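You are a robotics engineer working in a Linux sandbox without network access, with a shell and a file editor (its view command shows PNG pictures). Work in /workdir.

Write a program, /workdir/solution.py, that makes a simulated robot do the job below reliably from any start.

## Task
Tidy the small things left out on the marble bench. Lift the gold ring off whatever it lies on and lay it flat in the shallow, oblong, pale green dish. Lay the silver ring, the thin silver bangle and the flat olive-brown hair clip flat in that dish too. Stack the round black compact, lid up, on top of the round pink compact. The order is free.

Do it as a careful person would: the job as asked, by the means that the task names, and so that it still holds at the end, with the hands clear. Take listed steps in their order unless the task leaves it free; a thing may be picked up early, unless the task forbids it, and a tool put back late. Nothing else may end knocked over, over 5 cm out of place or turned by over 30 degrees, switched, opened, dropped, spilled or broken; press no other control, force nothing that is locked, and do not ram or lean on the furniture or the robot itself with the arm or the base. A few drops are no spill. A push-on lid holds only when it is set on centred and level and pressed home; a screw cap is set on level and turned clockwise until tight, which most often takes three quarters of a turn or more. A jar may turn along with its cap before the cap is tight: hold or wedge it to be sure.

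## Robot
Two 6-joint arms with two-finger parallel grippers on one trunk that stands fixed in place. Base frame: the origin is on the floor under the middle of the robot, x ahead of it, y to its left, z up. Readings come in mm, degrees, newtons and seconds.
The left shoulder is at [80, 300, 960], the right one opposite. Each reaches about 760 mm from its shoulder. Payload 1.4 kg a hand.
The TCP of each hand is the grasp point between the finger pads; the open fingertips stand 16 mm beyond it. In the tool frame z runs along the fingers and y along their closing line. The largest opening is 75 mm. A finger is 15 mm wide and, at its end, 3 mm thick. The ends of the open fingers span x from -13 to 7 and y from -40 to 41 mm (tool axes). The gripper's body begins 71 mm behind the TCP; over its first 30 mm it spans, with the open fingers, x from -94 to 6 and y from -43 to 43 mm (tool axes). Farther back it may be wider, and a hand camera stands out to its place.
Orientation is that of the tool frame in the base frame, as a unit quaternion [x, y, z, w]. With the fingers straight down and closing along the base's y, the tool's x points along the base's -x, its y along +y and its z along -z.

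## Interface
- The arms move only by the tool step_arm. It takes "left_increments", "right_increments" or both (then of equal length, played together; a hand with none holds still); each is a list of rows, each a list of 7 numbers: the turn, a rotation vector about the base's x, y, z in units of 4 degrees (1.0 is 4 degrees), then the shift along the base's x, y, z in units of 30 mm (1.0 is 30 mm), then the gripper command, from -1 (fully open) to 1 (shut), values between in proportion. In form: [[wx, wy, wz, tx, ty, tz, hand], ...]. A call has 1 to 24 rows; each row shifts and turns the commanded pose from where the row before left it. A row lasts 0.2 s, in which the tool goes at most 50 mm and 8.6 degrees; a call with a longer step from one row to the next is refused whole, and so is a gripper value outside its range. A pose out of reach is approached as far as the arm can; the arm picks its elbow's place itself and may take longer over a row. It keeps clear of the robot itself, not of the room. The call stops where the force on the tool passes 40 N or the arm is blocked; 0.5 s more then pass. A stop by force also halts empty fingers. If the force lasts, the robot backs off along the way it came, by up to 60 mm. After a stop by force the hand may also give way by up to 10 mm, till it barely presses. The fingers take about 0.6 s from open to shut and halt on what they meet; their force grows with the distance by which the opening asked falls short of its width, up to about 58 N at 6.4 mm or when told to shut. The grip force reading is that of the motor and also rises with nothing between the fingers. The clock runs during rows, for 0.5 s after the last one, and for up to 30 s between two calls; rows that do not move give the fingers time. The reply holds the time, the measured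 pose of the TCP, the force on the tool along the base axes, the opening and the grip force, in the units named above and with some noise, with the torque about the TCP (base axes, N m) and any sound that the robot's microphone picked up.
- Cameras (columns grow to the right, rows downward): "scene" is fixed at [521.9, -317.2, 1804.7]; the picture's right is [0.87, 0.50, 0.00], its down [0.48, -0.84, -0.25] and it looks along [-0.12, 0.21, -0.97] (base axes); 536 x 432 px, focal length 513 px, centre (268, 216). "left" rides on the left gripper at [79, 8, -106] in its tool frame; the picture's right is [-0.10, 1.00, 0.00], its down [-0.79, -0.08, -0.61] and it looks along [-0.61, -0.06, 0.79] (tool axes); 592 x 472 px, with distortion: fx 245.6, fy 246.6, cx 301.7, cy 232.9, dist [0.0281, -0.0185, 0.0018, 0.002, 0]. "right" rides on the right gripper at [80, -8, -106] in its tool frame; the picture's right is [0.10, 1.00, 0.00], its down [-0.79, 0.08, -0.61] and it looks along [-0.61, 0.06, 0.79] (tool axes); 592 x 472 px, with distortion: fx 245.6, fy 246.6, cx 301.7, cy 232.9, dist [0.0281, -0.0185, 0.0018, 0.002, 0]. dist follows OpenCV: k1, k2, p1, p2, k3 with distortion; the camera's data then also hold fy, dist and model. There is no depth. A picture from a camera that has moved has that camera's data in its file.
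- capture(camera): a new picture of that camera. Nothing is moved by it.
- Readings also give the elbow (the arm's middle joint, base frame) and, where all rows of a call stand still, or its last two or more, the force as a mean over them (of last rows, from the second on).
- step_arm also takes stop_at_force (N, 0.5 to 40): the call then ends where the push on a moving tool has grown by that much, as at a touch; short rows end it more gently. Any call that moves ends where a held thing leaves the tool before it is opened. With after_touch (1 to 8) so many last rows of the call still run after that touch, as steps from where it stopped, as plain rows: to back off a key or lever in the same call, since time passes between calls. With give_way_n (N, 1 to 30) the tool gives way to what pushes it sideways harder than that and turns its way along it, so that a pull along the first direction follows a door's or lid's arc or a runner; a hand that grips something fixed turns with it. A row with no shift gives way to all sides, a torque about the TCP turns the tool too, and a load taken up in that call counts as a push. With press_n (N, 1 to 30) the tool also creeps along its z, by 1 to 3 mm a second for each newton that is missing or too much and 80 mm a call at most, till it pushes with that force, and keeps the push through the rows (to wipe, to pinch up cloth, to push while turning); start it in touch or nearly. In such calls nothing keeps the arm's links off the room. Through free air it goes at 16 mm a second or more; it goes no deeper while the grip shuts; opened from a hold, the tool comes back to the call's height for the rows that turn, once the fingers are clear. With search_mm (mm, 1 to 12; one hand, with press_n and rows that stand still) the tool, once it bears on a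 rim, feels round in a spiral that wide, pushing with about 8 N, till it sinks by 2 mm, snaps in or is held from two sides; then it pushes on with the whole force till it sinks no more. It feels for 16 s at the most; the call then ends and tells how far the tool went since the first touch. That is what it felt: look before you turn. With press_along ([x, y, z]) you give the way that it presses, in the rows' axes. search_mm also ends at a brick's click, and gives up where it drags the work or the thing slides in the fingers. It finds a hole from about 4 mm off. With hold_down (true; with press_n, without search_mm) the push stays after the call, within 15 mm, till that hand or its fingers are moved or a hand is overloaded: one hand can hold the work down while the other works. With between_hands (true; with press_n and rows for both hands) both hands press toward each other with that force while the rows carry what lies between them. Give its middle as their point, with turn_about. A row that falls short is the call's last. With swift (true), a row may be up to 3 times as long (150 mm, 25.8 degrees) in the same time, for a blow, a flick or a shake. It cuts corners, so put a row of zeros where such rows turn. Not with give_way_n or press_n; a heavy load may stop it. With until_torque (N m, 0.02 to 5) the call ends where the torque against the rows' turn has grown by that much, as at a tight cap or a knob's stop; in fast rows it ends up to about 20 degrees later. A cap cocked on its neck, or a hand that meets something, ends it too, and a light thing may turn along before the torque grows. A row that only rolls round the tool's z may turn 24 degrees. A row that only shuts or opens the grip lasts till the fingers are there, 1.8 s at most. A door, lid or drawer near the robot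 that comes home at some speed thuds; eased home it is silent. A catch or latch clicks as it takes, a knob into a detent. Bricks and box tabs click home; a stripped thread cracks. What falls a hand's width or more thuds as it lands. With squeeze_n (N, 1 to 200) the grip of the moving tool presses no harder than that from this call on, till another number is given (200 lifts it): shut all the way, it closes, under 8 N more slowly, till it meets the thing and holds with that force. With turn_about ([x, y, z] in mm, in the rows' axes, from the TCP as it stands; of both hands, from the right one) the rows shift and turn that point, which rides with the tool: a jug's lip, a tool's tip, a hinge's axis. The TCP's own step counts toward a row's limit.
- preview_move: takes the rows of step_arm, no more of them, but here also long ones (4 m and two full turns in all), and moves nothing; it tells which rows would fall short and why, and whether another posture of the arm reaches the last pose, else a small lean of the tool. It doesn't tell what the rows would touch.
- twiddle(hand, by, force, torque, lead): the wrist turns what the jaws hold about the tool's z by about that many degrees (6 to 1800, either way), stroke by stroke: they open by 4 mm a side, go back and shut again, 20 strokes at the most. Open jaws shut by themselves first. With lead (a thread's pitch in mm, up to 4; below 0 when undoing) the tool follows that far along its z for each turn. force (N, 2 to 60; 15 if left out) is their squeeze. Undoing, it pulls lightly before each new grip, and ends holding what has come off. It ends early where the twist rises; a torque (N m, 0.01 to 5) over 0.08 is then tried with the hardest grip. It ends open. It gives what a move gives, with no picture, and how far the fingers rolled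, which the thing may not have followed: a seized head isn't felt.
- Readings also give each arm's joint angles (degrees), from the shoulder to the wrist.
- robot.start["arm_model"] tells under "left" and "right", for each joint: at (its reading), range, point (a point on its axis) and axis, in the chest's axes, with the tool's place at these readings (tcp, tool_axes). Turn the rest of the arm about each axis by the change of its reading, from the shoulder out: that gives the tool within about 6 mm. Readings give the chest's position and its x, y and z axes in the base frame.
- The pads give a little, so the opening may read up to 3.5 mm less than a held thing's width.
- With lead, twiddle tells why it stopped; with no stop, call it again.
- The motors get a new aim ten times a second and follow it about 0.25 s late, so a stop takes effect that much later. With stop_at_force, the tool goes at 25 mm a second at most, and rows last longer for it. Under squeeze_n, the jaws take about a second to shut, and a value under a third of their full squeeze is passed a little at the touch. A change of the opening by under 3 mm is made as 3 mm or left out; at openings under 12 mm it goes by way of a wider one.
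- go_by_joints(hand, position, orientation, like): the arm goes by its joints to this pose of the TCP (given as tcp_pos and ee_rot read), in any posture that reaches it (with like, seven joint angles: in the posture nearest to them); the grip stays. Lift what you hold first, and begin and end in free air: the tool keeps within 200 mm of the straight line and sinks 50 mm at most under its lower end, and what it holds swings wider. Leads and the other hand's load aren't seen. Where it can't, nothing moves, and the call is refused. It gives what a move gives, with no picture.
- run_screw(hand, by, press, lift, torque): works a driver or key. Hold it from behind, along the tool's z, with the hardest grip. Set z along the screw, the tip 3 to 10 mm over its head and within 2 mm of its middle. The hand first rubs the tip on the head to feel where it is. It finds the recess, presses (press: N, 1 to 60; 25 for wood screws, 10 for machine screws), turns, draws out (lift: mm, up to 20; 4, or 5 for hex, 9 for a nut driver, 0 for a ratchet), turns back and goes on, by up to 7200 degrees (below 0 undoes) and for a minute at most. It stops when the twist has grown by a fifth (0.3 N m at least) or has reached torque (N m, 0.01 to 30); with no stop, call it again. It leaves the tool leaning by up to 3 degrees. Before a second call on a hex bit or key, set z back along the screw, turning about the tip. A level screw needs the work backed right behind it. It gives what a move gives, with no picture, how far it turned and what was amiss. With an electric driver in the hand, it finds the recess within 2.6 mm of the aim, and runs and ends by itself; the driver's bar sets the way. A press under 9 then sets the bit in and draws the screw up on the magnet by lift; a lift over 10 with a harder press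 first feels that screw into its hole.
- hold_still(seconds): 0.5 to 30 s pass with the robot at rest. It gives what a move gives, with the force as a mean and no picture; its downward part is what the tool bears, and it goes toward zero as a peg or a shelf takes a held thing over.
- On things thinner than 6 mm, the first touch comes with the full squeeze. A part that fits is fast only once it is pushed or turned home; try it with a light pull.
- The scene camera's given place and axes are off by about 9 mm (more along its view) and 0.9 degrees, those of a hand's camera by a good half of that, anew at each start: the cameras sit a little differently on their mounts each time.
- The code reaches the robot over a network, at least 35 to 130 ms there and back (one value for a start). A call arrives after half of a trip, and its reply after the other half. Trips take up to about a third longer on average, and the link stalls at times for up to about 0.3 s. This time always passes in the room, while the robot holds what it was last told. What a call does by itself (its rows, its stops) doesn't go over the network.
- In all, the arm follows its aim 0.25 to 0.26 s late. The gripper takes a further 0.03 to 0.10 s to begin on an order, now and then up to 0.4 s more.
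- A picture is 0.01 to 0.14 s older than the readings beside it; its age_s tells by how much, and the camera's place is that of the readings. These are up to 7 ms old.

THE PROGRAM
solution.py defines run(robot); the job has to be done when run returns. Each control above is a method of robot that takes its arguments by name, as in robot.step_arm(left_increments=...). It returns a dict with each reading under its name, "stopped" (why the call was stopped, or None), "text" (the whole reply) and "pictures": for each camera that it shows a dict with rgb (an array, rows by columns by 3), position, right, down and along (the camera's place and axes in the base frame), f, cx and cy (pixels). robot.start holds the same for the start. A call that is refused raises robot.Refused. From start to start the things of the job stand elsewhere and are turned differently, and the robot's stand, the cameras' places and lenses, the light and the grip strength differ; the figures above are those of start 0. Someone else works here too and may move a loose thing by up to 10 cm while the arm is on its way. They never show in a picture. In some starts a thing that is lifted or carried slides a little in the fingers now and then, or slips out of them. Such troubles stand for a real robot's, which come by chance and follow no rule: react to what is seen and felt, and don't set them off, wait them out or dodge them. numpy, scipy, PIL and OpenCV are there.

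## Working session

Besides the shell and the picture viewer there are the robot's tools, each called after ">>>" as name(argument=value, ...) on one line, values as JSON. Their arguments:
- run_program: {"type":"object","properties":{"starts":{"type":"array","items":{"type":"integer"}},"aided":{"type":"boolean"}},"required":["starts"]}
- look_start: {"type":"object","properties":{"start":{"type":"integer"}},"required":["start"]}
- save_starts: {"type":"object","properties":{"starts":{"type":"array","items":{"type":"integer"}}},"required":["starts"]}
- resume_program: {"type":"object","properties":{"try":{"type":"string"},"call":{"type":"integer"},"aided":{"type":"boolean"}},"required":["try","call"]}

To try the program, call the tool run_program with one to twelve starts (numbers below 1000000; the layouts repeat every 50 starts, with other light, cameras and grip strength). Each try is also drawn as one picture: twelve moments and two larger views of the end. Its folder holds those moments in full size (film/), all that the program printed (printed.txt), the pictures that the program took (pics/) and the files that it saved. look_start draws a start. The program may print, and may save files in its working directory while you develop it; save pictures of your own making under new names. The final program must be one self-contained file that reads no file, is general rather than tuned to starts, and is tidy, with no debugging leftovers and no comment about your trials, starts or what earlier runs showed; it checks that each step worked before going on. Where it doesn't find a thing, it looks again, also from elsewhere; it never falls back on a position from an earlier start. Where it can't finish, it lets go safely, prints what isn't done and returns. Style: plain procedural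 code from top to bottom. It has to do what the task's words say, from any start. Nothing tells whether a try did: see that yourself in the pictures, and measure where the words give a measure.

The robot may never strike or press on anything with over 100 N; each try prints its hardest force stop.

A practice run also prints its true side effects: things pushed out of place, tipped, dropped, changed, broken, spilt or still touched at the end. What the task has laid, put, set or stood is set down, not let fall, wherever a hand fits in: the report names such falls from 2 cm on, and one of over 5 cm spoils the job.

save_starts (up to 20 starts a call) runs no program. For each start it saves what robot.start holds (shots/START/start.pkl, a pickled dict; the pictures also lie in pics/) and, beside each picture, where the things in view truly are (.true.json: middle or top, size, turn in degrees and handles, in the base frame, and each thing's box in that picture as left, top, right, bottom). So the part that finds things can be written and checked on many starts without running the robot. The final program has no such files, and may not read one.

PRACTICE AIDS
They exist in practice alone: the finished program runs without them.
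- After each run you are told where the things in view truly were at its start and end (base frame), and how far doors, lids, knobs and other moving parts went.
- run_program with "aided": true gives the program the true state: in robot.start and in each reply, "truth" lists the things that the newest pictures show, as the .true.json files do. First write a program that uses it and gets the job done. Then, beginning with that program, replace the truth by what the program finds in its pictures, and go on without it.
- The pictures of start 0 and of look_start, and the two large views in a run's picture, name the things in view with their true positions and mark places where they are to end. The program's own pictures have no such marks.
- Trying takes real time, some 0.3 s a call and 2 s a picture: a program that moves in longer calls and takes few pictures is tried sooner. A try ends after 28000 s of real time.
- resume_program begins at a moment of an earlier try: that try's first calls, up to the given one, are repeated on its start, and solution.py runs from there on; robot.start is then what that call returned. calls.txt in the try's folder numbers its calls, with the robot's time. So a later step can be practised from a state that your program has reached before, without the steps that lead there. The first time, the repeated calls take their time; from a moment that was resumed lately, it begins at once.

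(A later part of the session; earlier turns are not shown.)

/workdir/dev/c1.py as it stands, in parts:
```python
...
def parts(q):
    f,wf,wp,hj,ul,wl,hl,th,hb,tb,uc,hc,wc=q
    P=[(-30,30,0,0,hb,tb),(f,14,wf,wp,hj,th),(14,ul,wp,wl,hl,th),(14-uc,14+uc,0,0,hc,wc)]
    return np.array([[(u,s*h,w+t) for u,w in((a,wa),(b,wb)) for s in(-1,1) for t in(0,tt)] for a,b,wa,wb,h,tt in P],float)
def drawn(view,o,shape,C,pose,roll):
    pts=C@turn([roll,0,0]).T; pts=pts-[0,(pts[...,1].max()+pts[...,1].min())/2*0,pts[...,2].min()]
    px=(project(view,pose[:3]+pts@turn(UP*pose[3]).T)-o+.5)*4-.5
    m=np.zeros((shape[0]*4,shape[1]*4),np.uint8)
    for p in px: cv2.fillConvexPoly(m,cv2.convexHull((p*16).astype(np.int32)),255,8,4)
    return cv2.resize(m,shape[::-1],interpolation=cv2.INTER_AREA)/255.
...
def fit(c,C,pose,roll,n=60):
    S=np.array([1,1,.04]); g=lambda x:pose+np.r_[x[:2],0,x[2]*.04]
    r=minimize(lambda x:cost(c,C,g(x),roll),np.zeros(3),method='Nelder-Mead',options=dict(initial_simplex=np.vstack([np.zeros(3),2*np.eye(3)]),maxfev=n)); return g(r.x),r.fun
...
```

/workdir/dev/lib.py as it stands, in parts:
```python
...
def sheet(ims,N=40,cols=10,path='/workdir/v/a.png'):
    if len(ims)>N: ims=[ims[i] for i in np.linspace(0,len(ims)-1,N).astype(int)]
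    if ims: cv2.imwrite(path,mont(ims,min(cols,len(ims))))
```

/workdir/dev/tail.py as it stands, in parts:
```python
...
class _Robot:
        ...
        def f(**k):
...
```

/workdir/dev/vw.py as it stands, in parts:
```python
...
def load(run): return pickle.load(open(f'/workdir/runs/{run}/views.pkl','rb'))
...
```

```bash
cd /workdir; sed -n 960,1380p dev/core.py
```

```text
        world.chart = make_map(view)
        mark_clutter(world)
    else:
        balance(view, world.chart.points[world.chart.bare > 0][::9])
    review(world, view, missing(world))


def place_on_bench(world, inward, y):
    return np.array([np.polyval(world.chart.edge, y) + inward, y, BENCH])


def calibrate(world, arm):
    """Look at the bench from a few places, to learn where the fingertips and the camera really are."""
    views = []
    for inward, y in ((130, 270), (100, 90), (170, 180), (80, 330), (190, 40)):
        views.append(look_at(world, arm, place_on_bench(world, inward, y * SIDES[arm.name]), 130))
        if len(arm.sightings) >= 2:
            review(world, views[-1], THINGS)
            tips = measure_fingertips(arm, views, world.read[arm.name + "_gripper_width"])
            if tips is not None:
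                arm.tips, arm.calibrated = tips, True
                return


def seek(world, name):
    """Look for a missing thing: round where it was last, then in the scene picture, then all over."""
    if name in world.last_seen:
        review(world, look_over(world, world.last_seen[name], 125), [name, "dish", "pink"])
    if name not in world.at:
        survey(world)
    for inward, y in ((200, 90), (110, 210), (130, 400), (80, -30), (200, -110), (110, -230), (130, -400)):
        if name not in world.at:
            review(world, look_over(world, place_on_bench(world, inward, y), 145), missing(world))


# ---------------------------------------------------------------- planning

def ahead_of_tips(lean):
    """How far ahead of the fingertips' lowest corner a thing is best gripped."""
    return np.interp(lean, (0, 0.8), (4.5, 1.0))


def clearance(world, name, points):
    """For each set of points, the least distance to the bench's things other than the named one."""
    gap = np.maximum(on_map(world.chart, world.chart.room, points), (points[..., 2] - BENCH - 30) / 12)
    for other, pose in world.at.items():
        if other != name:
            above = points[..., 2] - pose[2] - max(THINGS[other]["tall"])
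            beside = gap_to(other, pose, points)
            carries = (other in ("pink", "black")) & (np.abs(points[..., 2].min(-1, keepdims=True) - pose[2] - 18) < 1)
            gap = np.minimum(gap, np.where(carries, 99, np.maximum(beside, above)))
    return gap.min(-1)


def crowding(gap, wanted=6.0):
    return 1.5 * np.maximum(0, wanted - gap) + 6 * np.maximum(0, 2 - gap)


def stance_costs(world, move, middles, headings, opening):
    """The cost of having the fingers round a thing at each of these places and headings."""
    arm, axes = move.arm, tool_axes(headings, move.lean)
    tips = middles - level(headings) * (ahead_of_tips(move.lean) + move.inset)
    costs = strain(arm, *as_read(arm, np.c_[tips[:, :2], np.maximum(tips[:, 2] + 16, BENCH + CARRY)], axes))
    good = np.isfinite(costs)
    if good.any():
        body = [corner for side in (-1, 1) for back in (0, 7, 14, 27, 45, 68)
                for corner in finger_section(back, opening, side)]
        points = tips[good, None] + np.array(body) @ axes[good].transpose(0, 2, 1)
        camera = tips[good, None] - (axes[good] @ arm.tips)[:, None] - 8 * level(headings[good])[:, None]
        camera_gap = np.minimum(clearance(world, move.name, camera), camera[:, 0, 2] - BENCH) - 14
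        costs[good] += (crowding(clearance(world, move.name, points)) + crowding(camera_gap)
                        + 1.6 * np.abs(wrapped(headings - heading_to(arm, tips)))[good] ** 2)
    return costs


def room_in_dish(world, name, poses):
    """How far a thing at these poses keeps within the flat floor of the dish."""
    u, v = in_frame_of(world.at["dish"], outline(name, poses)[0])
    return np.minimum(DISH_ROOM[0] - np.abs(u), DISH_ROOM[1] - np.abs(v)).min(-1)


def room_from_others(world, name, poses):
    points, gap = outline(name, poses)[0], np.full(len(poses), 99.0)
    for other in set(JOBS) & set(world.at) - {name}:
        if name == "bangle" and is_ring(other):
            gap = np.minimum(gap, np.abs(length(poses[:, :2] - world.at[other][:2]) - 32) - 12.5)
        else:
            gap = np.minimum(gap, gap_to(other, world.at[other], points).min(-1))
    return gap


def goal_of(name):
    return "pink" if name == "black" else "dish"


def is_done(world, name):
    if name not in world.at or goal_of(name) not in world.at:
        return False
    pose = world.at[name]
    if name == "black":
        return length(pose[:2] - world.at["pink"][:2]) < 7
    return room_in_dish(world, name, pose[None])[0] > -3 and room_from_others(world, name, pose[None])[0] > -2


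def destinations(world, move):
    """Poses at which a thing may be set down, the hand's heading for each, and their costs."""
    arm, name, goal = move.arm, move.name, world.at[goal_of(move.name)]
    if move.relay_to is not None:
        middles = combinations(np.arange(330, 640, 12.0), np.arange(-220, 221, 12.0), [BENCH])
        middles = middles[from_edge(world.chart, middles) > THINGS[name]["half"][0] + 25]
    elif name == "black":
        middles = goal[None, :3] + UP * THINGS["pink"]["tall"][0]
    else:
        shifts = combinations(np.arange(-54, 55, 3.0), np.arange(-30, 31, 3.0), [DISH_FLOOR])
        middles = goal[:3] + shifts @ turn(UP * goal[3]).T
    swings = np.radians([-30, 0, 30] if move.relay_to is not None else [-60, -45, -30, -18, -9, 0, 9, 18, 30, 45, 60])
    headings = (heading_to(arm, middles)[:, None] + swings).ravel()
    poses = np.c_[np.repeat(middles, len(swings), 0), headings + move.twist]
    if move.relay_to is not None:
        gap = np.min([clearance(world, name, outline(name, poses)[0])]
                     + [outside(other, world.at[other], poses) for other in ("dish", "pink") if other in world.at], 0)
        costs = np.where(gap > 8, crowding(gap, 18) + 0.08 * length(poses[:, :2] - move.relay_to.base[:2]), np.inf)
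        if name == "clip":
            costs += 6 * np.sin(poses[:, 3] - heading_to(move.relay_to, poses)) ** 2
    elif name == "black":
        costs = np.zeros(len(poses))
    else:
        within, apart = room_in_dish(world, name, poses), room_from_others(world, name, poses)
        costs = np.where((within > 0.5) & (apart > 1.5), crowding(within, 4) / 2 + crowding(apart) / 2, np.inf)
        if is_ring(name):
            costs += 0.5 * np.maximum(0, 12 - apart) + 0.3 * np.maximum(0, 7 - within)
        else:
            other = "clip" if name == "bangle" else "bangle"
            if is_done(world, other):
                end = -np.sign(in_frame_of(goal, world.at[other])[0])
            else:
                end = np.sign(in_frame_of(goal, arm.base)[0])
            inner_end = (end * in_frame_of(goal, outline(name, poses)[0])[0]).min(-1)
            costs += 0.2 * (DISH_ROOM[0] - 2 * THINGS[name]["half"][1] - inner_end)
    usable = np.isfinite(costs)
    return poses[usable], headings[usable], costs[usable]


def choose_destination(world, move, places):
    """Note the best of these places in the move, and give its cost."""
    poses, headings, costs = places
    if not len(poses):
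        return np.inf
    costs = costs + stance_costs(world, move, poses[:, :3], headings, min(move.width + 7, FULL_OPENING))
    move.place, move.place_heading = poses[costs.argmin()], headings[costs.argmin()]
    return costs.min()


def grips(arm, name, pose):
    """Ways to grip a thing: the hand's headings, the width held, the thing's yaw from the heading,
    how far short of its middle it is held, and a cost."""
    long, short = THINGS[name]["half"]
    if is_round(name):
        return [(heading_to(arm, pose) + np.radians(np.arange(-90, 91, 15)), 2 * short, 0.0, 0.0, 0.0)]
    return [(pose[3:] + twist, width, -twist, inset, cost)
            for first, width, inset, cost in ((0, 2 * short, 0, 0), (0, 2 * short, 16, 3), (np.pi / 2, 2 * long, 0, 6))
            for twist in (first, first + np.pi)]


def plan_move(world, name, relay_to=None):
    """The best way to take a thing to its goal, or to where another arm can take it on; or None.
    The hand leans alike at both ends, so that the thing comes down as level as it lay."""
    pose, best = world.at[name], SimpleNamespace(cost=np.inf)
    for arm in [arm for arm in world.arms.values() if arm.calibrated and arm is not relay_to]:
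        fit_errors(arm, *as_read(arm, pose[:3] + UP * 30, tool_axes(heading_to(arm, pose), 0.5)))
        tried = np.array([heading for what, hand, heading in world.misses if (what, hand) == (name, arm.name)])
        for headings, width, twist, inset, extra in grips(arm, name, pose):
            places = None
            for degrees in (22, 28, 33, 37, 40, 43, 46, 49, 52, 12, 2):
                move = SimpleNamespace(name=name, arm=arm, lean=np.radians(degrees), width=width, twist=twist,
                                       inset=inset, opening=min(width + 13, FULL_OPENING), relay_to=relay_to)
                costs = stance_costs(world, move, np.tile(pose[:3], (len(headings), 1)), headings, move.opening)
                costs += 3 * (np.abs(wrapped(headings[:, None] - tried)) < 0.2).sum(1)
                move.cost = costs.min() + extra + 0.12 * abs(degrees - 22) + 0.6 * max(0, degrees - 43)
                move.pick_heading = headings[costs.argmin()]
                if move.cost < best.cost:
                    places = places or destinations(world, move)
                    move.cost += choose_destination(world, move, places)
                    best = move if move.cost < best.cost else best
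    return best if np.isfinite(best.cost) else None


def plan(world, name):
    """A direct move if there is a fair one, else one that brings the thing within the other arm's reach."""
    direct = plan_move(world, name)
    goal = world.at[goal_of(name)]
    nearer = min(world.arms.values(), key=lambda arm: length(goal[:2] - arm.base[:2]))
    if direct is not None and (direct.cost < 28 or direct.arm is nearer or name in world.relayed):
        return direct
    return plan_move(world, name, nearer) or direct


# ---------------------------------------------------------------- picking and placing

def holds(world, move):
    width, force = (world.read[move.arm.name + reading] for reading in ("_gripper_width", "_gripper_force"))
    return force > 3 and move.width - (7 if move.width < 30 else 10) < width < move.width + 4


def approach(world, move):
    """Bring the open hand close above the thing, checking on the way that it still lies as planned."""
    arm, name, planned = move.arm, move.name, world.at[move.name]
    rise(world, arm, TRAVEL)
    arm.opening = move.opening
    hover(world, arm, planned[:3], move.pick_heading, move.lean, TRAVEL)
    if not spot(world, look(world, arm), name, 24.0):
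        forget(world, name)
        return False
    turned = wrapped(2 * (world.at[name][3] - planned[3])) / 2
    if length(world.at[name][:2] - planned[:2]) > 8 or abs(turned) > 0.17:
        return False
    move.pick_heading += turned
    back, up = (16, 27) if name == "black" else (0, 21)
    go(world, arm, grip_point(world, move, back, up), tool_axes(move.pick_heading, move.lean), 12.0)
    if not spot(world, look(world, arm), name, 8.0) and name not in world.shy:
        world.shy.add(name)
        forget(world, name)
        return False
    return True


def grip_point(world, move, back, up):
    """The fingertips' place for gripping the thing, drawn back and raised by so much."""
    behind = ahead_of_tips(move.lean) + move.inset + back
    return world.at[move.name][:3] - level(move.pick_heading) * behind + UP * up


def pick_up(world, move):
    """Grip the thing from just above it and lift it. False if the fingers do not hold it then."""
    arm, name, axes = move.arm, move.name, tool_axes(move.pick_heading, move.lean)
    tolerance = min(1.5, 0.15 * (move.opening - move.width))
    if name == "black":
        line_up(world, arm, grip_point(world, move, 16, 22), axes, tolerance)
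        for back, up in ((16, 13), (11, 8), (5, 5), (0, 4)):
            go(world, arm, grip_point(world, move, back, up), axes)
        blocked = hand_now(world, arm)[0][2] > world.at[name][2] + 10
    else:
        line_up(world, arm, grip_point(world, move, 0, 16), axes, tolerance)
        above = touch_down(world, arm, grip_point(world, move, 0, 0), axes, feel=True)
        blocked = above > 0.6 * max(THINGS[name]["tall"])
    move.origin, tips = world.at[name], hand_now(world, arm)[0]
    move.offset, move.sink = dot(move.origin[:3] - tips, level(move.pick_heading)), tips[2] - move.origin[2]
    if not blocked or any(what == name for what, _, _ in world.misses):
        set_opening(world, arm, 0, squeeze_n=THINGS[name]["squeeze"])
        if holds(world, move):
            world.held = move
            rise(world, arm, max(CARRY, move.origin[2] - BENCH + 16) + move.sink)
            return True
        set_opening(world, arm, move.opening)
    world.misses.append((name, arm.name, move.pick_heading))
    rise(world, arm, TRAVEL)
    return False


def holding_point(move, place, heading, up):
    """The fingertips' place when the held thing is so high above a place."""
    return place[:3] - level(heading) * move.offset + UP * (move.sink + up)


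def carry(world, move, place, heading):
    """Take the held thing to above a place, as low as clears what lies on the way. False if it slipped out."""
    arm, name, axes = move.arm, move.name, tool_axes(heading, move.lean)
    tips, start_axes = hand_now(world, arm)
    way = route(world, arm, tips, holding_point(move, place, heading, 0), ["dish"] * (name == "black"))
    tops = [pose[2] + max(THINGS[other]["tall"]) for other, pose in world.at.items()
            if other != name and outside(other, pose, way).min() < 45]
    way[:, 2] = max([BENCH + CARRY, *(top + 12 for top in tops)]) + move.sink
    if tips[2] < way[0, 2] - 4:
        go(world, arm, way[0], start_axes, 7.0)
    arrived = holds(world, move) and follow(world, arm, way, axes, 14.0)
    if not arrived and holds(world, move):
        rise(world, arm, way[0, 2] - BENCH)
        go(world, arm, way[-1], axes, 7.0)
    world.at[name] = np.array([*(hand_now(world, arm)[0] - holding_point(move, 0 * UP, heading, 0)),
                               heading + move.twist])
    return holds(world, move)


def let_go(world, move):
    """Open the fingers a little and draw the hand up, clear of the thing."""
    arm = move.arm
    set_opening(world, arm, max(world.read[arm.name + "_gripper_width"], move.width - 2) + 9)
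    world.held = None
    tips, axes = hand_now(world, arm)
    go(world, arm, tips + UP * 26 + np.cross(UP, axes[:, 1]) * (10 if move.name == "black" else 0), axes, 5.0)
    tips = hand_now(world, arm)[0]
    go(world, arm, tips + UP * 45 - level(heading_to(arm, tips)) * 20, axes, 12.0, 30.0)


def set_down(world, move, place, heading):
    """Lower the held thing onto a place and let it go there. False if it slipped out before."""
    arm, axes = move.arm, tool_axes(heading, move.lean)
    above = hand_now(world, arm)[0][2] - holding_point(move, place, heading, 0)[2]
    line_up(world, arm, holding_point(move, place, heading, np.clip(above - 4, 12, 26)), axes, 1.3)
    touch_down(world, arm, holding_point(move, place, heading, 0), axes, feel=False)
    held = holds(world, move)
    world.at[move.name] = np.array([*(hand_now(world, arm)[0] + level(heading) * move.offset)[:2], *place[2:]])
    if held:
        let_go(world, move)
    return held


def put_back(world, move):
    """Set the held thing down where it came from. False if it slipped out before."""
    return carry(world, move, move.origin, move.pick_heading) and set_down(world, move, move.origin, move.pick_heading)


def deliver(world, move):
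    """Carry the held thing to its place, see that the goal is still there, and set the thing down.
    If the goal is gone, the thing is put back. False if it slipped out."""
    goal = goal_of(move.name)
    for _ in range(4):
        if not carry(world, move, move.place, move.place_heading):
            return False
        view, before = look(world, move.arm), world.at[goal]
        if move.relay_to is not None:
            world.relayed.add(move.name)
            return set_down(world, move, move.place, move.place_heading)
        if not spot(world, view, goal, 15.0):
            forget(world, goal)
            review(world, view, [goal])
            if goal not in world.at:
                break
        shift = world.at[goal] - before
        if length(shift[:2]) < 6 and abs(np.sin(shift[3])) < 0.06:
            return set_down(world, move, move.place + shift * [1, 1, 0, 0], move.place_heading)
        if not np.isfinite(choose_destination(world, move, destinations(world, move))):
            break
    return put_back(world, move)


def shift_thing(world, move):
    """One attempt at a planned move, with a look at what came of it."""
    arm, name = move.arm, move.name
    if not approach(world, move) or not pick_up(world, move):
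        return
    if deliver(world, move):
        review(world, look(world, arm), [name, goal_of(name)])
    else:
        world.held = None
        forget(world, name)
        rise(world, arm, TRAVEL)


# ---------------------------------------------------------------- the job

def inspect(world):
    """Look closely at the dish, at the compacts and at what is left out, to see that all lies as thought."""
    for name in THINGS:
        if name in world.at and (name not in JOBS or not is_done(world, name)):
            names = [name] + [job for job in JOBS if goal_of(job) == name and is_done(world, job)]
            review(world, look_over(world, world.at[name], 95), names)
            if name not in world.confirmed:
                forget(world, name)


def next_move(world, attempts):
    """The move for the first thing that is out of its place and can be moved now, or None."""
    for name in JOBS:
        if name in world.at and goal_of(name) in world.at and attempts[name] < 8 and not is_done(world, name):
            lids_bare = "gold" in world.confirmed and all(
                pose[2] < BENCH + 10 for other, pose in world.at.items() if other != "black")
            move = plan(world, name) if name != "black" or lids_bare else None
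            if move is not None:
                attempts[name] += 1
                return move
    return None


def tidy(world):
    survey(world)
    for arm in world.arms.values():
        calibrate(world, arm)
    attempts, searches = dict.fromkeys(JOBS, 0), dict.fromkeys(THINGS, 0)
    inspected = False
    while any(arm.calibrated for arm in world.arms.values()):
        wanted = [name for name in missing(world) if searches[name] < 8]
        if wanted:
            seek(world, wanted[0])
            searches[wanted[0]] += 1 if wanted[0] in world.at else 3
            continue
        move = next_move(world, attempts)
        if move is not None:
            shift_thing(world, move)
        elif inspected:
            return
        else:
            inspect(world)
        inspected = move is None


def run(robot):
    world = SimpleNamespace(robot=robot, read=dict(robot.start), chart=None, at={}, last_seen={}, held=None,
                            misses=[], mistaken=[], confirmed=set(), relayed=set(), shy=set(),
                            arms={hand: describe_arm(robot.start, hand) for hand in SIDES})
    try:
        tidy(world)
    except (robot.Refused, ValueError) as trouble:
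        print("The work had to stop:", trouble)
        if world.held is not None:
            put_back(world, world.held)
    for arm in world.arms.values():
        park(world, arm)
    left = [THINGS[name]["label"] for name in JOBS if not is_done(world, name)]
    print("Not done: " + ", ".join(left) if left else "All five things are in their places.")
```

```bash
cd /workdir; cat dev/tail.py dev/drop.py dev/lib.py dev/ds.py dev/c1.py dev/chk.py dev/ed.py dev/build.py dev/e2.py
```

```text
# ================= dev tracing =================
import pickle as _pk, time as _tm, traceback as _tb
_out=None; _views=[]; _W=[None]; _calls=[]; _truth=[None]; _n=[0]
def _f(x):
    if isinstance(x,np.ndarray): return '['+' '.join('%.1f'%v for v in x.ravel()[:3])+(' %.0fd'%np.degrees(x[3]) if x.shape==(4,) else '')+']'
    if isinstance(x,(float,np.floating)): return '%.2f'%x
    if isinstance(x,tuple): return '('+','.join(_f(v) for v in x)+')'
    return str(x)
def _log(*a):
    print('%5.1f c%d'%(_W[0].read.get('t',0) if _W[0] else 0,_n[0]),*[_f(x) for x in a],file=_out,flush=True)
def _wrap(name,after):
    fn=globals()[name]
    def g(*a,**k):
        if a and hasattr(a[0],'robot'): _W[0]=a[0]
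        t=_tm.process_time(); r=fn(*a,**k); after(r,_tm.process_time()-t,*a,**k); return r
    globals()[name]=g
_fit=[0]
def _a_fine(r,t,*a): _fit[0]=r[0]
def _keep(v,tag):
    d={k:x for k,x in vars(v).items() if k in('place','axes','focal','centre','lens','close')}
    d.update(tag=tag,call=_n[0],rgb=_last[0],free=v.free.astype(np.uint8),at=dict(_W[0].at),truth=_truth[0],finds=[]); v.dev=d; v.no=len(_views); _views.append(d)
def _a_look(v,t,w,arm):
    _keep(v,arm.name); tips,ax=as_true(arm,*read_pose(w.read,arm.name)); v.dev.update(tips=tips,tool=ax,width=w.read[arm.name+'_gripper_width'])
    _log('look',v.no,arm.name[0],'fit',_fit[0],'n',len(arm.sightings),'tips',tips,'roll %.1f'%np.degrees(ax[2,1]),'scale %.3f'%arm.errors[-1],'cpu',t)
def _a_find(r,t,w,v,name,near=None,reach=12):
    if not hasattr(v,'dev'): _keep(v,'scene')
    if name in('pink','dish') and 'black' in w.at: v=without(v,'black',w.at['black'])
    v.dev['finds'].append((name,near,r))
    sc=(float(edge_scores(v,name,r[None],1.8)[0]),float(likeness(v,name,r)),float(stands_free(w,v,name,r))) if r is not None else ''
    _log('  find',name,'v%d'%v.no,r,sc,'ALL' if near is None else ('d '+_f((r-near)[:2]) if r is not None else 'near '+_f(near)))
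def _a_plan(m,t,w,name):
    _log('PLAN',name,*((m.arm.name,'cost',m.cost,'lean %.0f'%np.degrees(m.lean),'w',m.width,'in',m.inset,'pick %.0f'%np.degrees(m.pick_heading),'place',m.place,'h %.0f'%np.degrees(m.place_heading),'RELAY' if m.relay_to else '','cpu',t) if m else ('NONE',)))
def _a_steer(r,t,w,arm,tips,axes,*a):
    r=tips-hand_now(w,arm)[0]
    _log('    go z %.1f'%(tips[2]-BENCH),'elb %.0f'%w.read[arm.name+'_joint angles'][3],'miss fwd %.1f side %.1f up %.1f'%(-dot(r,np.cross(UP,axes[:,1])),dot(r,axes[:,1]),r[2]),'F',w.read[arm.name+'_force'])
class _Robot:
    def __init__(s,r): s.r=r; s.start=r.start; s.Refused=r.Refused
    def __getattr__(s,n):
        def f(**k):
            r=getattr(s.r,n)(**k); _n[0]+=1
            if n=='capture': _last[0]=r['pictures'][k['camera']]['rgb']
            if r.get('truth'): _truth[0]=[t for t in r['truth'] if t['name'] in('gold ring','silver ring','bangle','hair clip','powder compact','jewellery dish')]
            _calls.append((n,k,{a:b for a,b in r.items() if a not in('pictures','truth')},_truth[0]))
            if r.get('stopped') or 'out of reach' in r['text']: _log('!!',r.get('stopped'),[l[:150] for l in r['text'].split('\n') if 'reach' in l])
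            for l in r['text'].split('\n'):
                if 'sound' in l or 'heard' in l: _log('!!',l)
            return r
        return f
_last=[None]
_wrap('fine_match',_a_fine); _wrap('look',_a_look); _wrap('find',_a_find); _wrap('plan',_a_plan); _wrap('go',_a_steer)
_wrap('measure_fingertips',lambda r,t,arm,*a:_log('tips',arm.name,None if r is None else r+arm.camera_place))
_wrap('touch_down',lambda r,t,w,arm,tips,axes,feel:_log('  touch',r,'miss fwd %.1f side %.1f'%(-dot(tips-hand_now(w,arm)[0],np.cross(UP,axes[:,1])),dot(tips-hand_now(w,arm)[0],axes[:,1])),w.read[arm.name+'_force']))
_wrap('set_opening',lambda r,t,w,arm,o,**k:_log('  opening',float(o),'->',w.read[arm.name+'_gripper_width'],w.read[arm.name+'_gripper_force']))
_wrap('pick_up',lambda r,t,w,m:_log('PICK',m.name,r,w.read[m.arm.name+'_gripper_width'],'z',hand_now(w,m.arm)[0][2]-BENCH))
_wrap('deliver',lambda r,t,w,m:_log('PUT',m.name,r))
_wrap('approach',lambda r,t,w,m:r or _log('APPROACH failed',m.name))
_wrap('seek',lambda r,t,w,n:_log('SEEK',n,w.at.get(n)))
_wrap('inspect',lambda r,t,w:_log('INSPECT done:',[n for n in JOBS if is_done(w,n)],'missing',missing(w)))
_wrap('survey',lambda r,t,w:_log('SURVEY done:',[n for n in JOBS if is_done(w,n)],'missing',[n for n in THINGS if n not in w.at],'cpu',t))
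def _tr(name):
    T=_truth[0]
    if not T: return ''
    key=dict(gold='gold ring',silver='silver ring',clip='hair clip',bangle='bangle',black='powder compact')[name]
    return ' '.join('T%s y%.0f tilt%s'%([int(v) for v in t['centre']],t['yaw'],t.get('tilt')) for t in T if t['name']==key and 'centre' in t)
_wrap('pick_up',lambda r,t,w,m:_log('     ',_tr(m.name)))
_wrap('carry',lambda r,t,w,m,*a:_log('  carry',r,'w',w.read[m.arm.name+'_gripper_width'],_tr(m.name)))
_wrap('deliver',lambda r,t,w,m:_log('     ',_tr(m.name)))
_run=run
def run(robot):
    global _out
    _out=open('trace.txt','w'); _views.clear(); _calls.clear(); _n[0]=0; _W[0]=None
    try: _run(_Robot(robot))
    except Exception: _out.write(_tb.format_exc()); print(_tb.format_exc()[-600:])
    w=_W[0]
    _pk.dump(dict(views=_views,calls=_calls,start={k:v for k,v in robot.start.items() if k!='pictures'},at=w and w.at,edge=w and w.chart and w.chart.edge,
                  arms=w and {h:{k:v for k,v in vars(a).items()} for h,a in w.arms.items()}),open('views.pkl','wb'))
    _out.close()

# ---- dev stress test: open the fingers once per thing on the way
_follow=follow; _dropped={}
def follow(world,arm,way,axes,step,spare=0.0):
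    m=world.held
    if m is None or _dropped.get(m.name,0)>=1 or m.name not in _DROP: return _follow(world,arm,way,axes,step,spare)
    _dropped[m.name]=_dropped.get(m.name,0)+1
    rng=np.random.default_rng(int(abs(way[0,0])*1000)); goal=goal_of(m.name); r=THINGS[m.name]['half'][0]
    fine=np.array([np.interp(np.linspace(0,20,200),np.arange(21),way[:,k]) for k in range(3)]).T
    g=outside(goal,world.at[goal],fine); want=rng.uniform(-.7*r-4,.7*r-2) if m.name!='black' else rng.uniform(-10,28)
    if is_ring(m.name) and rng.random()<.4 and is_done(world,'bangle'): g=outside('bangle',world.at['bangle'],fine); want=rng.uniform(-7,5)
    i=np.argmax(g<want) if (g<want).any() else 190
    a0=hand_now(world,arm)[1]; _follow(world,arm,np.linspace(way[0],fine[i],21),turn(turn_of(axes@a0.T)*i/200)@a0,step,spare)
    arm.opening=min(75.,m.width+8); d=(fine[min(i+5,199)]-fine[max(i-5,0)]); d=unit(d)*rng.uniform(0,5)
    send(world,arm,np.tile(d,(2,1)),np.zeros((2,3))); world.read.update(world.robot.hold_still(seconds=1)); world.robot.capture(camera='scene')
    _log('!! DROPPED',m.name,'gap %.0f'%want,_tr(m.name)); return False
_run2=run
def run(robot):
    _dropped.clear(); _run2(robot)
import sys,json,glob; sys.path.insert(0,'/workdir/dev')
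from vw import *
import core
def mk(d):
    v=view_of(dict(rgb=d['rgb'],right=d['axes'][:,0],down=d['axes'][:,1],along=d['axes'][:,2],position=d['place'],f=d['focal'][0],fy=d['focal'][1],cx=d['centre'][0]+.5,cy=d['centre'][1]+.5,dist=d['lens']))
    v.close=d['close']; v.free=d['free'].astype(np.float32); return v
def prep(ch,d):
    view=mk(d)
    if not view.close:
        balance(view, ch.points[ch.bare > 0][::9]); return view
    points,_,bare=map_window(ch,view,3); balance(view,points[bare>0])
    view.light = blur(view.tones[..., 0], 0.7)
    marble = colours(np.dstack([view.light, blur(view.tones[..., 1:], 1.5)]))["marble"].astype(np.uint8)
    view.bare = cv2.erode(cv2.morphologyEx(marble, cv2.MORPH_CLOSE, disc(1)), disc(4)) * view.free
    return view
def jsons(run): return [json.load(open(f)) for f in sorted(glob.glob(f'/workdir/runs/{run}/pics/*.json')) if 'true' not in f and '/000_' not in f]
def crop(d,pose,name,half,s=4,line=False):
    v=SimpleNamespace(**d); c=project(v,np.array(pose[:3])+[0,0,3]); M=np.array([[s,0,half*s-c[0]*s],[0,s,half*s-c[1]*s]],float)
    im=cv2.warpAffine(d['rgb'][:,:,::-1].copy(),M,(int(2*half*s),int(2*half*s)),flags=cv2.INTER_CUBIC)
    if line:
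        for q in project(v,silhouette(v,name,np.array(pose)[None])[0][0]): cv2.circle(im,tuple((M@[*q,1]).round().astype(int).tolist()),1,(0,0,255),-1)
    return im
def world_of(ch,at): 
    return SimpleNamespace(chart=ch,at=dict(at),mistaken=[],last_seen={},confirmed=set())
def dataset(pat='*',close=None):
    for f in sorted(glob.glob(f'/workdir/v/ds/{pat}.pkl')):
        P=pickle.load(open(f,'rb')); ch=make_map(mk({**P['scene'],'free':np.ones_like(P['scene']['free'])}))
        first={}
        for d in P['views']: first={**d['true'],**first}
        mark_clutter(world_of(ch,first))
        for d in P['views']:
            if close is None or d['close']==close: yield world_of(ch,d['true']),d
def thumb(d,p,n,top,bot,size=180):
    half=max(12,1.5*THINGS[n]['half'][0]*d['focal'][0]/length(d['place']-p[:3])+4)
    im=cv2.resize(crop(d,p,n,half,size/2/half,False),(size,size))
    cv2.putText(im,top,(2,12),0,.42,(0,255,255)); cv2.putText(im,bot,(2,size-6),0,.45,(0,255,255)); return im
def sheet(ims,N=40,cols=10,path='/workdir/v/a.png'):
    if len(ims)>N: ims=[ims[i] for i in np.linspace(0,len(ims)-1,N).astype(int)]
    if ims: cv2.imwrite(path,mont(ims,min(cols,len(ims))))
# labelled views: python3 dev/ds.py RUN... -> v/ds/RUN.pkl  (list of dicts with 'true' poses in the map frame)
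from lib import *; from tr import truth
import os; os.makedirs('/workdir/v/ds',exist_ok=True)
KEY=dict(dish='jewellery dish',clip='hair clip',bangle='bangle',gold='gold ring',silver='silver ring')
HALF=dict(dish=8,clip=4.4,bangle=4.4,gold=3,silver=3.4,pink=5.4,black=5.4)
def build(run):
    D=load(run); n=int(run.split('start')[1]); T0=truth(n%50); V=D['views']
    d0=V[0]; at={a:r for a,_,r in d0['finds'] if r is not None}
    K={**KEY,'pink':'pink','black':'black'}
    ks=[k for k in at if k in('dish','pink','black','clip','bangle')]
    A=np.array([at[k][:2] for k in ks]);B=np.array([T0[K[k]]['centre'][:2] for k in ks],float)
    m,inl=cv2.estimateAffinePartial2D(B,A,ransacReprojThreshold=4); rot=np.arctan2(m[1,0],m[0,0])
    pink=np.array(T0['pink']['centre'],float); out=[]; last={}
    for i,d in enumerate(V):
        if d['truth'] is None: continue
        now={}
        cs=[t for t in d['truth'] if t['name']=='powder compact']
        if len(cs)==2: cs.sort(key=lambda t:length(np.array(t['centre'])-pink)); now['pink'],now['black']=cs; pink=np.array(cs[0]['centre'],float)
        elif cs: now['pink' if length(np.array(cs[0]['centre'])-pink)<12 else 'black']=cs[0]
        for k,name in KEY.items():
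            for t in d['truth']:
                if t['name']==name and 'centre' in t: now[k]=t
        true={}
        for k,t in now.items():
            z=t['centre'][2]-HALF[k]
            for s in (850,854,868):
                if abs(z-s)<1.3: z=s
            true[k]=np.array([*(m@[*t['centre'][:2],1]),z,np.radians(t['yaw'])+rot])
        last={**last,**true}
        out.append({**{k:d[k] for k in('rgb','place','axes','focal','centre','lens','close','free','tag','call')},'true':dict(last),'shown':set(true),'tilt':{k:t.get('tilt',0) for k,t in now.items()},'run':run,'no':i,'tips':d.get('tips'),'width':d.get('width')})
    return d0,out
if __name__=='__main__':
    for run in sys.argv[1:]:
        d0,out=build(run); keep=[]
        for d in out:   # drop repeats
            if not any(length(d['place']-e['place'])<12 and d['tag']==e['tag'] and all(k in e['true'] and length(d['true'][k][:3]-e['true'][k][:3])<8 for k in d['true']) for e in keep): keep.append(d)
        pickle.dump(dict(scene={k:d0[k] for k in('rgb','place','axes','focal','centre','lens','close','free')},views=keep),open(f'/workdir/v/ds/{run}.pkl','wb')); print(run,len(out),len(keep))
from lib import *
from scipy.optimize import minimize
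def parts(q):
    f,wf,wp,hj,ul,wl,hl,th,hb,tb,uc,hc,wc=q
    P=[(-30,30,0,0,hb,tb),(f,14,wf,wp,hj,th),(14,ul,wp,wl,hl,th),(14-uc,14+uc,0,0,hc,wc)]
    return np.array([[(u,s*h,w+t) for u,w in((a,wa),(b,wb)) for s in(-1,1) for t in(0,tt)] for a,b,wa,wb,h,tt in P],float)
def drawn(view,o,shape,C,pose,roll):
    pts=C@turn([roll,0,0]).T; pts=pts-[0,(pts[...,1].max()+pts[...,1].min())/2*0,pts[...,2].min()]
    px=(project(view,pose[:3]+pts@turn(UP*pose[3]).T)-o+.5)*4-.5
    m=np.zeros((shape[0]*4,shape[1]*4),np.uint8)
    for p in px: cv2.fillConvexPoly(m,cv2.convexHull((p*16).astype(np.int32)),255,8,4)
    return cv2.resize(m,shape[::-1],interpolation=cv2.INTER_AREA)/255.
def case(w,d):
    v=prep(w.chart,d); t=w.at['clip']; px=project(v,silhouette(v,'clip',t[None])[0][0]); o=np.maximum(px.min(0)-14,0).astype(int); e=(px.max(0)+14).astype(int)
    s=np.s_[o[1]:e[1],o[0]:e[0]]; f=v.tones[s]@np.float32(THINGS['clip']['mix']); hi=np.percentile(f,92); lo=np.percentile(f,40)
    return SimpleNamespace(v=v,o=o,f=np.clip((f-lo)/(hi-lo)*1.6-.35,0,1),free=v.free[s],t=t,rgb=d['rgb'][s],tilt=d['tilt']['clip'],tag=d['run'][1:3]+d['run'][9:]+':%d'%d['no'])
def cost(c,C,pose,roll):
    m=drawn(c.v,c.o,c.f.shape,C,pose,roll); return np.abs(m-c.f).sum()/c.f.sum()
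def fit(c,C,pose,roll,n=60):
    S=np.array([1,1,.04]); g=lambda x:pose+np.r_[x[:2],0,x[2]*.04]
    r=minimize(lambda x:cost(c,C,g(x),roll),np.zeros(3),method='Nelder-Mead',options=dict(initial_simplex=np.vstack([np.zeros(3),2*np.eye(3)]),maxfev=n)); return g(r.x),r.fun
if __name__=='__main__':
  cs=[]
  for w,d in dataset('01*',True):
    if 'clip' not in d['shown']: continue
    t=w.at['clip']; side=abs(d['tilt']['clip']-91)<2 and t[2]<857
    if side: w.at['clip']=t=np.r_[t[:2],850 if t[2]<853 else 854,t[3]]
    if not(side or d['tilt']['clip']==0) or t[2] not in(850,854): continue
    v=mk(d)
    if seen_well(v,outline('clip',t[None])[0]).mean()<1 or length(v.place-t[:3])>(260 if side else 190): continue
    if min(outside(k,w.at[k],outline('clip',t[None])[0]).min() for k in('black','gold') if k in w.at)<(5 if side else 25): continue
    c=case(w,d); c.side=side; c.v=SimpleNamespace(**{k:getattr(c.v,k) for k in('place','axes','focal','centre','lens')})
    if c.free.min()>0 and min(c.f.shape)>20: cs.append(c)
  pickle.dump(cs,open('v/clips.pkl','wb')); print(len(cs),sum(c.side for c in cs))
# end-state margins and anomalies of aided dev runs: chk.py RUNNO
from lib import *; import re,os
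for p in sorted(glob.glob(f'/workdir/runs/{sys.argv[1]}_start*'),key=lambda p:int(p.split('start')[1])):
    run=os.path.basename(p); D=load(run); last={}; comp=[]
    for n,k,r,T in D['calls']:
        for t in T or []:
            if 'centre' in t and t['name']!='powder compact': last[t['name']]=t
        c=[t for t in T or [] if t['name']=='powder compact']
        if len(c)==2: comp=c
    tr=open(p+'/trace.txt').read(); s=run[4:]
    if last:
        P=lambda t:np.array([*t['centre'],np.radians(t['yaw'])]); K=dict(bangle='bangle',clip='hair clip',silver='silver ring',gold='gold ring')
        w=SimpleNamespace(at={'dish':P(last['jewellery dish']),**{a:P(last[b]) for a,b in K.items()}})
        s+=' '+' '.join('%s %.0f/%.0f%s'%(a[0],room_in_dish(w,a,w.at[a][None])[0],room_from_others(w,a,w.at[a][None])[0],'' if last[b]['tilt']<2 and last[b]['centre'][2]<859.5 else ' TILT%d z%d'%(last[b]['tilt'],last[b]['centre'][2])) for a,b in K.items())
        s+=' stack %.1f dz %.0f'%(length((P(comp[0])-P(comp[1]))[:2]),abs(P(comp[0])[2]-P(comp[1])[2]))
    fits=[float(x) for x in re.findall(r' fit (\S+)',tr)]; F=max(length(np.array(r[h+'_force'])) for n,k,r,T in D['calls'] if n=='step_arm' for h in('left','right'))
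    s+=' | fit %.2f F %.0f'%(min(fits),F)
    ev=[re.sub(r'\s+',' ',l[6:])[:34] for l in tr.split('\n') if re.search(r'!!|SEEK|False$|PICK \w+ False|failed|NONE|Error|RELAY',l)]
    print(s,*[e.replace('stopped in row','stop') for e in ev if 'SEEK' not in e or 'None' in e],sep=' ; ')
import re
s=open('/workdir/dev/core.py').read()
def rep(a,b):
    global s
    assert s.count(a)==1,(s.count(a),a)
    s=s.replace(a,b)
def fn(name,new):
    global s
    t=s+'\n\nX'
    m=re.search(r'^def '+name+r'\(.*?\n\n\n(?=\S)',t,re.S|re.M); assert m,name
    s=(t[:m.start()]+(new.strip('\n')+'\n\n\n' if new.strip() else '')+t[m.end():])[:-3]
def save(): open('/workdir/dev/core.py','w').write(s)
import sys
s=open('/workdir/dev/core.py').read()
if len(sys.argv)>1: s+=open('/workdir/dev/tail.py').read()
if len(sys.argv)>2: s+=open('/workdir/dev/drop.py').read()+'_DROP=%r\n'%sys.argv[2].split(',')
open('/workdir/solution.py','w').write(s); compile(s,'solution.py','exec')
# near-search check on labelled hand views
from lib import *
names=sys.argv[1].split(','); pat=sys.argv[2] if len(sys.argv)>2 else '*'
rng=np.random.default_rng(0); R={n:[] for n in names}; bad=[]
for w,d in dataset(pat,True):
    v=None
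    for n in names:
        if n not in d['shown'] or d['tilt'][n]>6: continue
        p=d['true'][n]
        if p[2] not in (850,854,868): continue
        v=v or prep(w.chart,d)
        if seen_well(v,outline(n,p[None])[0]).mean()<0.6: continue
        r=find(w,v,n,p+[*rng.uniform(-4,4,2),0,0],12)
        vv=without(v,'black',w.at['black']) if n in('pink','dish') and 'black' in w.at else v
        q,s=refine(vv,n,p,3.); lk=likeness(vv,n,q)
        if n=='clip':
            q2,s2=refine(vv,n,p+[0,0,0,np.pi],3.)
            if s2>s: q,s,lk=q2,s2,likeness(vv,n,q2)
        err=np.nan if r is None else length(r[:2]-p[:2]); R[n].append((s,lk,err,p[2]))
        if not err<3.5:
            im=crop(d,q if r is None else r,n,max(24,int(1.5*THINGS[n]['half'][0]*246/length(v.place-p[:3]))),1,False); im=cv2.resize(im,(180,180),interpolation=cv2.INTER_CUBIC)
            cv2.putText(im,f"{d['run'][1:3]}_{d['run'][9:]}:{d['no']} {n} e{err:.0f}",(2,12),0,.42,(0,255,255)); cv2.putText(im,f"s{s:.2f} l{lk:.2f}",(2,174),0,.45,(0,255,255)); bad.append(im)
for n,r in R.items():
    r=np.array(r); print(n,len(r),'miss',np.isnan(r[:,2]).sum(),'off',(r[:,2]>3.5).sum(),'err50/90',np.round(np.nanpercentile(r[:,2],[50,90]),1),'score 2/10/50',np.round(np.percentile(r[:,0],[2,10,50]),2),'like 2/10/50',np.round(np.percentile(r[:,1],[2,10,50]),2))
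if bad:
    if len(bad)>50: bad=[bad[i] for i in np.linspace(0,len(bad)-1,50).astype(int)]
    cv2.imwrite('v/a.png',mont(bad,min(10,len(bad))))
```

```bash
cd /workdir; python3 dev/build.py; cat > dev/c2.py <<'E'
from c1 import *
cs=pickle.load(open('/workdir/v/clips.pkl','rb'))
q=np.array([-29,2,6,5,27,11,4,1.5,6.5,1.6,3,6,8.]); C=parts(q)
ims=[]
for c in cs:
    res={}
    for roll in (0,90,180,270):
        for flip in (0,np.pi):
            res[roll,flip>0]=fit(c,C,c.t+[0,0,0,flip],np.radians(roll),45)
    o=sorted(res,key=lambda k:res[k][1]); c.best=(o[0],res[o[0]][0])
    print(c.tag,c.side,' '.join('%d%s %.2f'%(k[0],'f'*k[1],res[k][1]) for k in o[:4]))
    if c.side or len(ims)<5:
        m=drawn(c.v,c.o,c.f.shape,C,res[o[0]][0],np.radians(o[0][0])); s=300/max(c.f.shape)
        a=cv2.resize(c.rgb[:,:,::-1].copy(),None,fx=s,fy=s,interpolation=cv2.INTER_CUBIC); b=cv2.resize(m,a.shape[1::-1])
        k,_=cv2.findContours((b>.5).astype(np.uint8),cv2.RETR_LIST,cv2.CHAIN_APPROX_NONE); cv2.drawContours(a,k,-1,(0,0,255),1)
        z=np.zeros((300,300,3),np.uint8); z[:a.shape[0],:a.shape[1]]=a; cv2.putText(z,c.tag+' %d'%o[0][0],(2,14),0,.5,(0,255,255)); ims.append(z)
pickle.dump(cs,open('/workdir/v/clips2.pkl','wb')); sheet(ims,15,5)
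E
time python3 dev/c2.py
```

```text
131:9 False 0 0.19 0f 0.25 180f 0.32 180 0.38
131:14 False 0 0.24 0f 0.33 180f 0.38 180 0.48
134:9 False 0 0.53 0f 0.64 270 0.70 90 0.71
140:9 False 0 0.22 0f 0.33 180f 0.40 180 0.51
140:15 False 0 0.26 0f 0.44 90 0.46 270f 0.50
142:9 False 0 0.10 0f 0.17 180f 0.23 180 0.24
142:12 False 0 0.11 0f 0.20 180f 0.24 180 0.25
143:12 False 0 0.23 0f 0.34 180f 0.41 90f 0.46
143:15 False 0 0.29 0f 0.42 90 0.50 270 0.53
143:18 False 0 0.28 0f 0.46 180f 0.58 270f 0.58
1510:9 False 0 0.12 0f 0.19 180f 0.26 180 0.27
1510:12 False 0 0.10 0f 0.16 180 0.20 180f 0.23
1514:9 False 0 0.39 0f 0.51 180f 0.62 270 0.63
1519:9 False 0 0.66 0f 0.78 90 0.84 270 0.87
1519:12 False 0 0.48 0f 0.60 270 0.63 90 0.70
1519:15 False 0 0.39 0f 0.52 180f 0.62 90f 0.63
157:9 False 0 0.19 0f 0.28 180f 0.35 180 0.44
157:12 False 0 0.21 0f 0.32 180f 0.39 270f 0.48
1611:9 False 0 0.12 0f 0.19 180f 0.24 180 0.25
1611:12 False 0 0.09 0f 0.17 180 0.24 180f 0.24
1612:9 False 0 0.23 0f 0.28 180f 0.37 180 0.37
1612:11 True 90 0.61 0f 0.62 270 0.65 0 0.66
1612:17 True 0 0.48 0f 0.51 180f 0.51 180 0.52
1615:9 False 0 0.42 0f 0.49 270 0.52 90 0.55
1615:12 False 0 0.25 0f 0.32 180f 0.35 180 0.48
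1618:9 False 0 0.15 0f 0.21 180f 0.23 180 0.26
1618:12 False 0 0.09 0f 0.16 180 0.19 180f 0.20
171:30 False 0 0.18 0f 0.24 180f 0.31 180 0.37
171:31 False 0 0.69 270 0.79 0f 0.83 90 0.87
171:36 False 0 0.26 0f 0.33 180f 0.40 90 0.42
175:29 False 0 0.27 0f 0.48 180 0.62 90 0.73
178:35 False 0 0.12 0f 0.20 180f 0.27 180 0.28
178:79 False 0 0.08 0f 0.16 180 0.22 180f 0.24
179:22 False 0 0.16 0f 0.26 180f 0.31 180 0.41
179:32 True 90 0.25 270 0.30 0 0.48 0f 0.51
179:38 True 270 0.20 90 0.20 0 0.28 180 0.31
179:39 True 90 0.19 270 0.22 0 0.30 180 0.35
179:44 True 90 0.30 270 0.33 0 0.54 0f 0.59
179:65 True 90 0.22 270 0.26 0 0.43 0f 0.46
179:67 True 90 0.30 270 0.42 0 0.45 0f 0.50
179:69 True 90 0.25 270 0.31 90f 0.51 0 0.52
real	0m4.195s
user	0m3.163s
sys	0m0.215s
```

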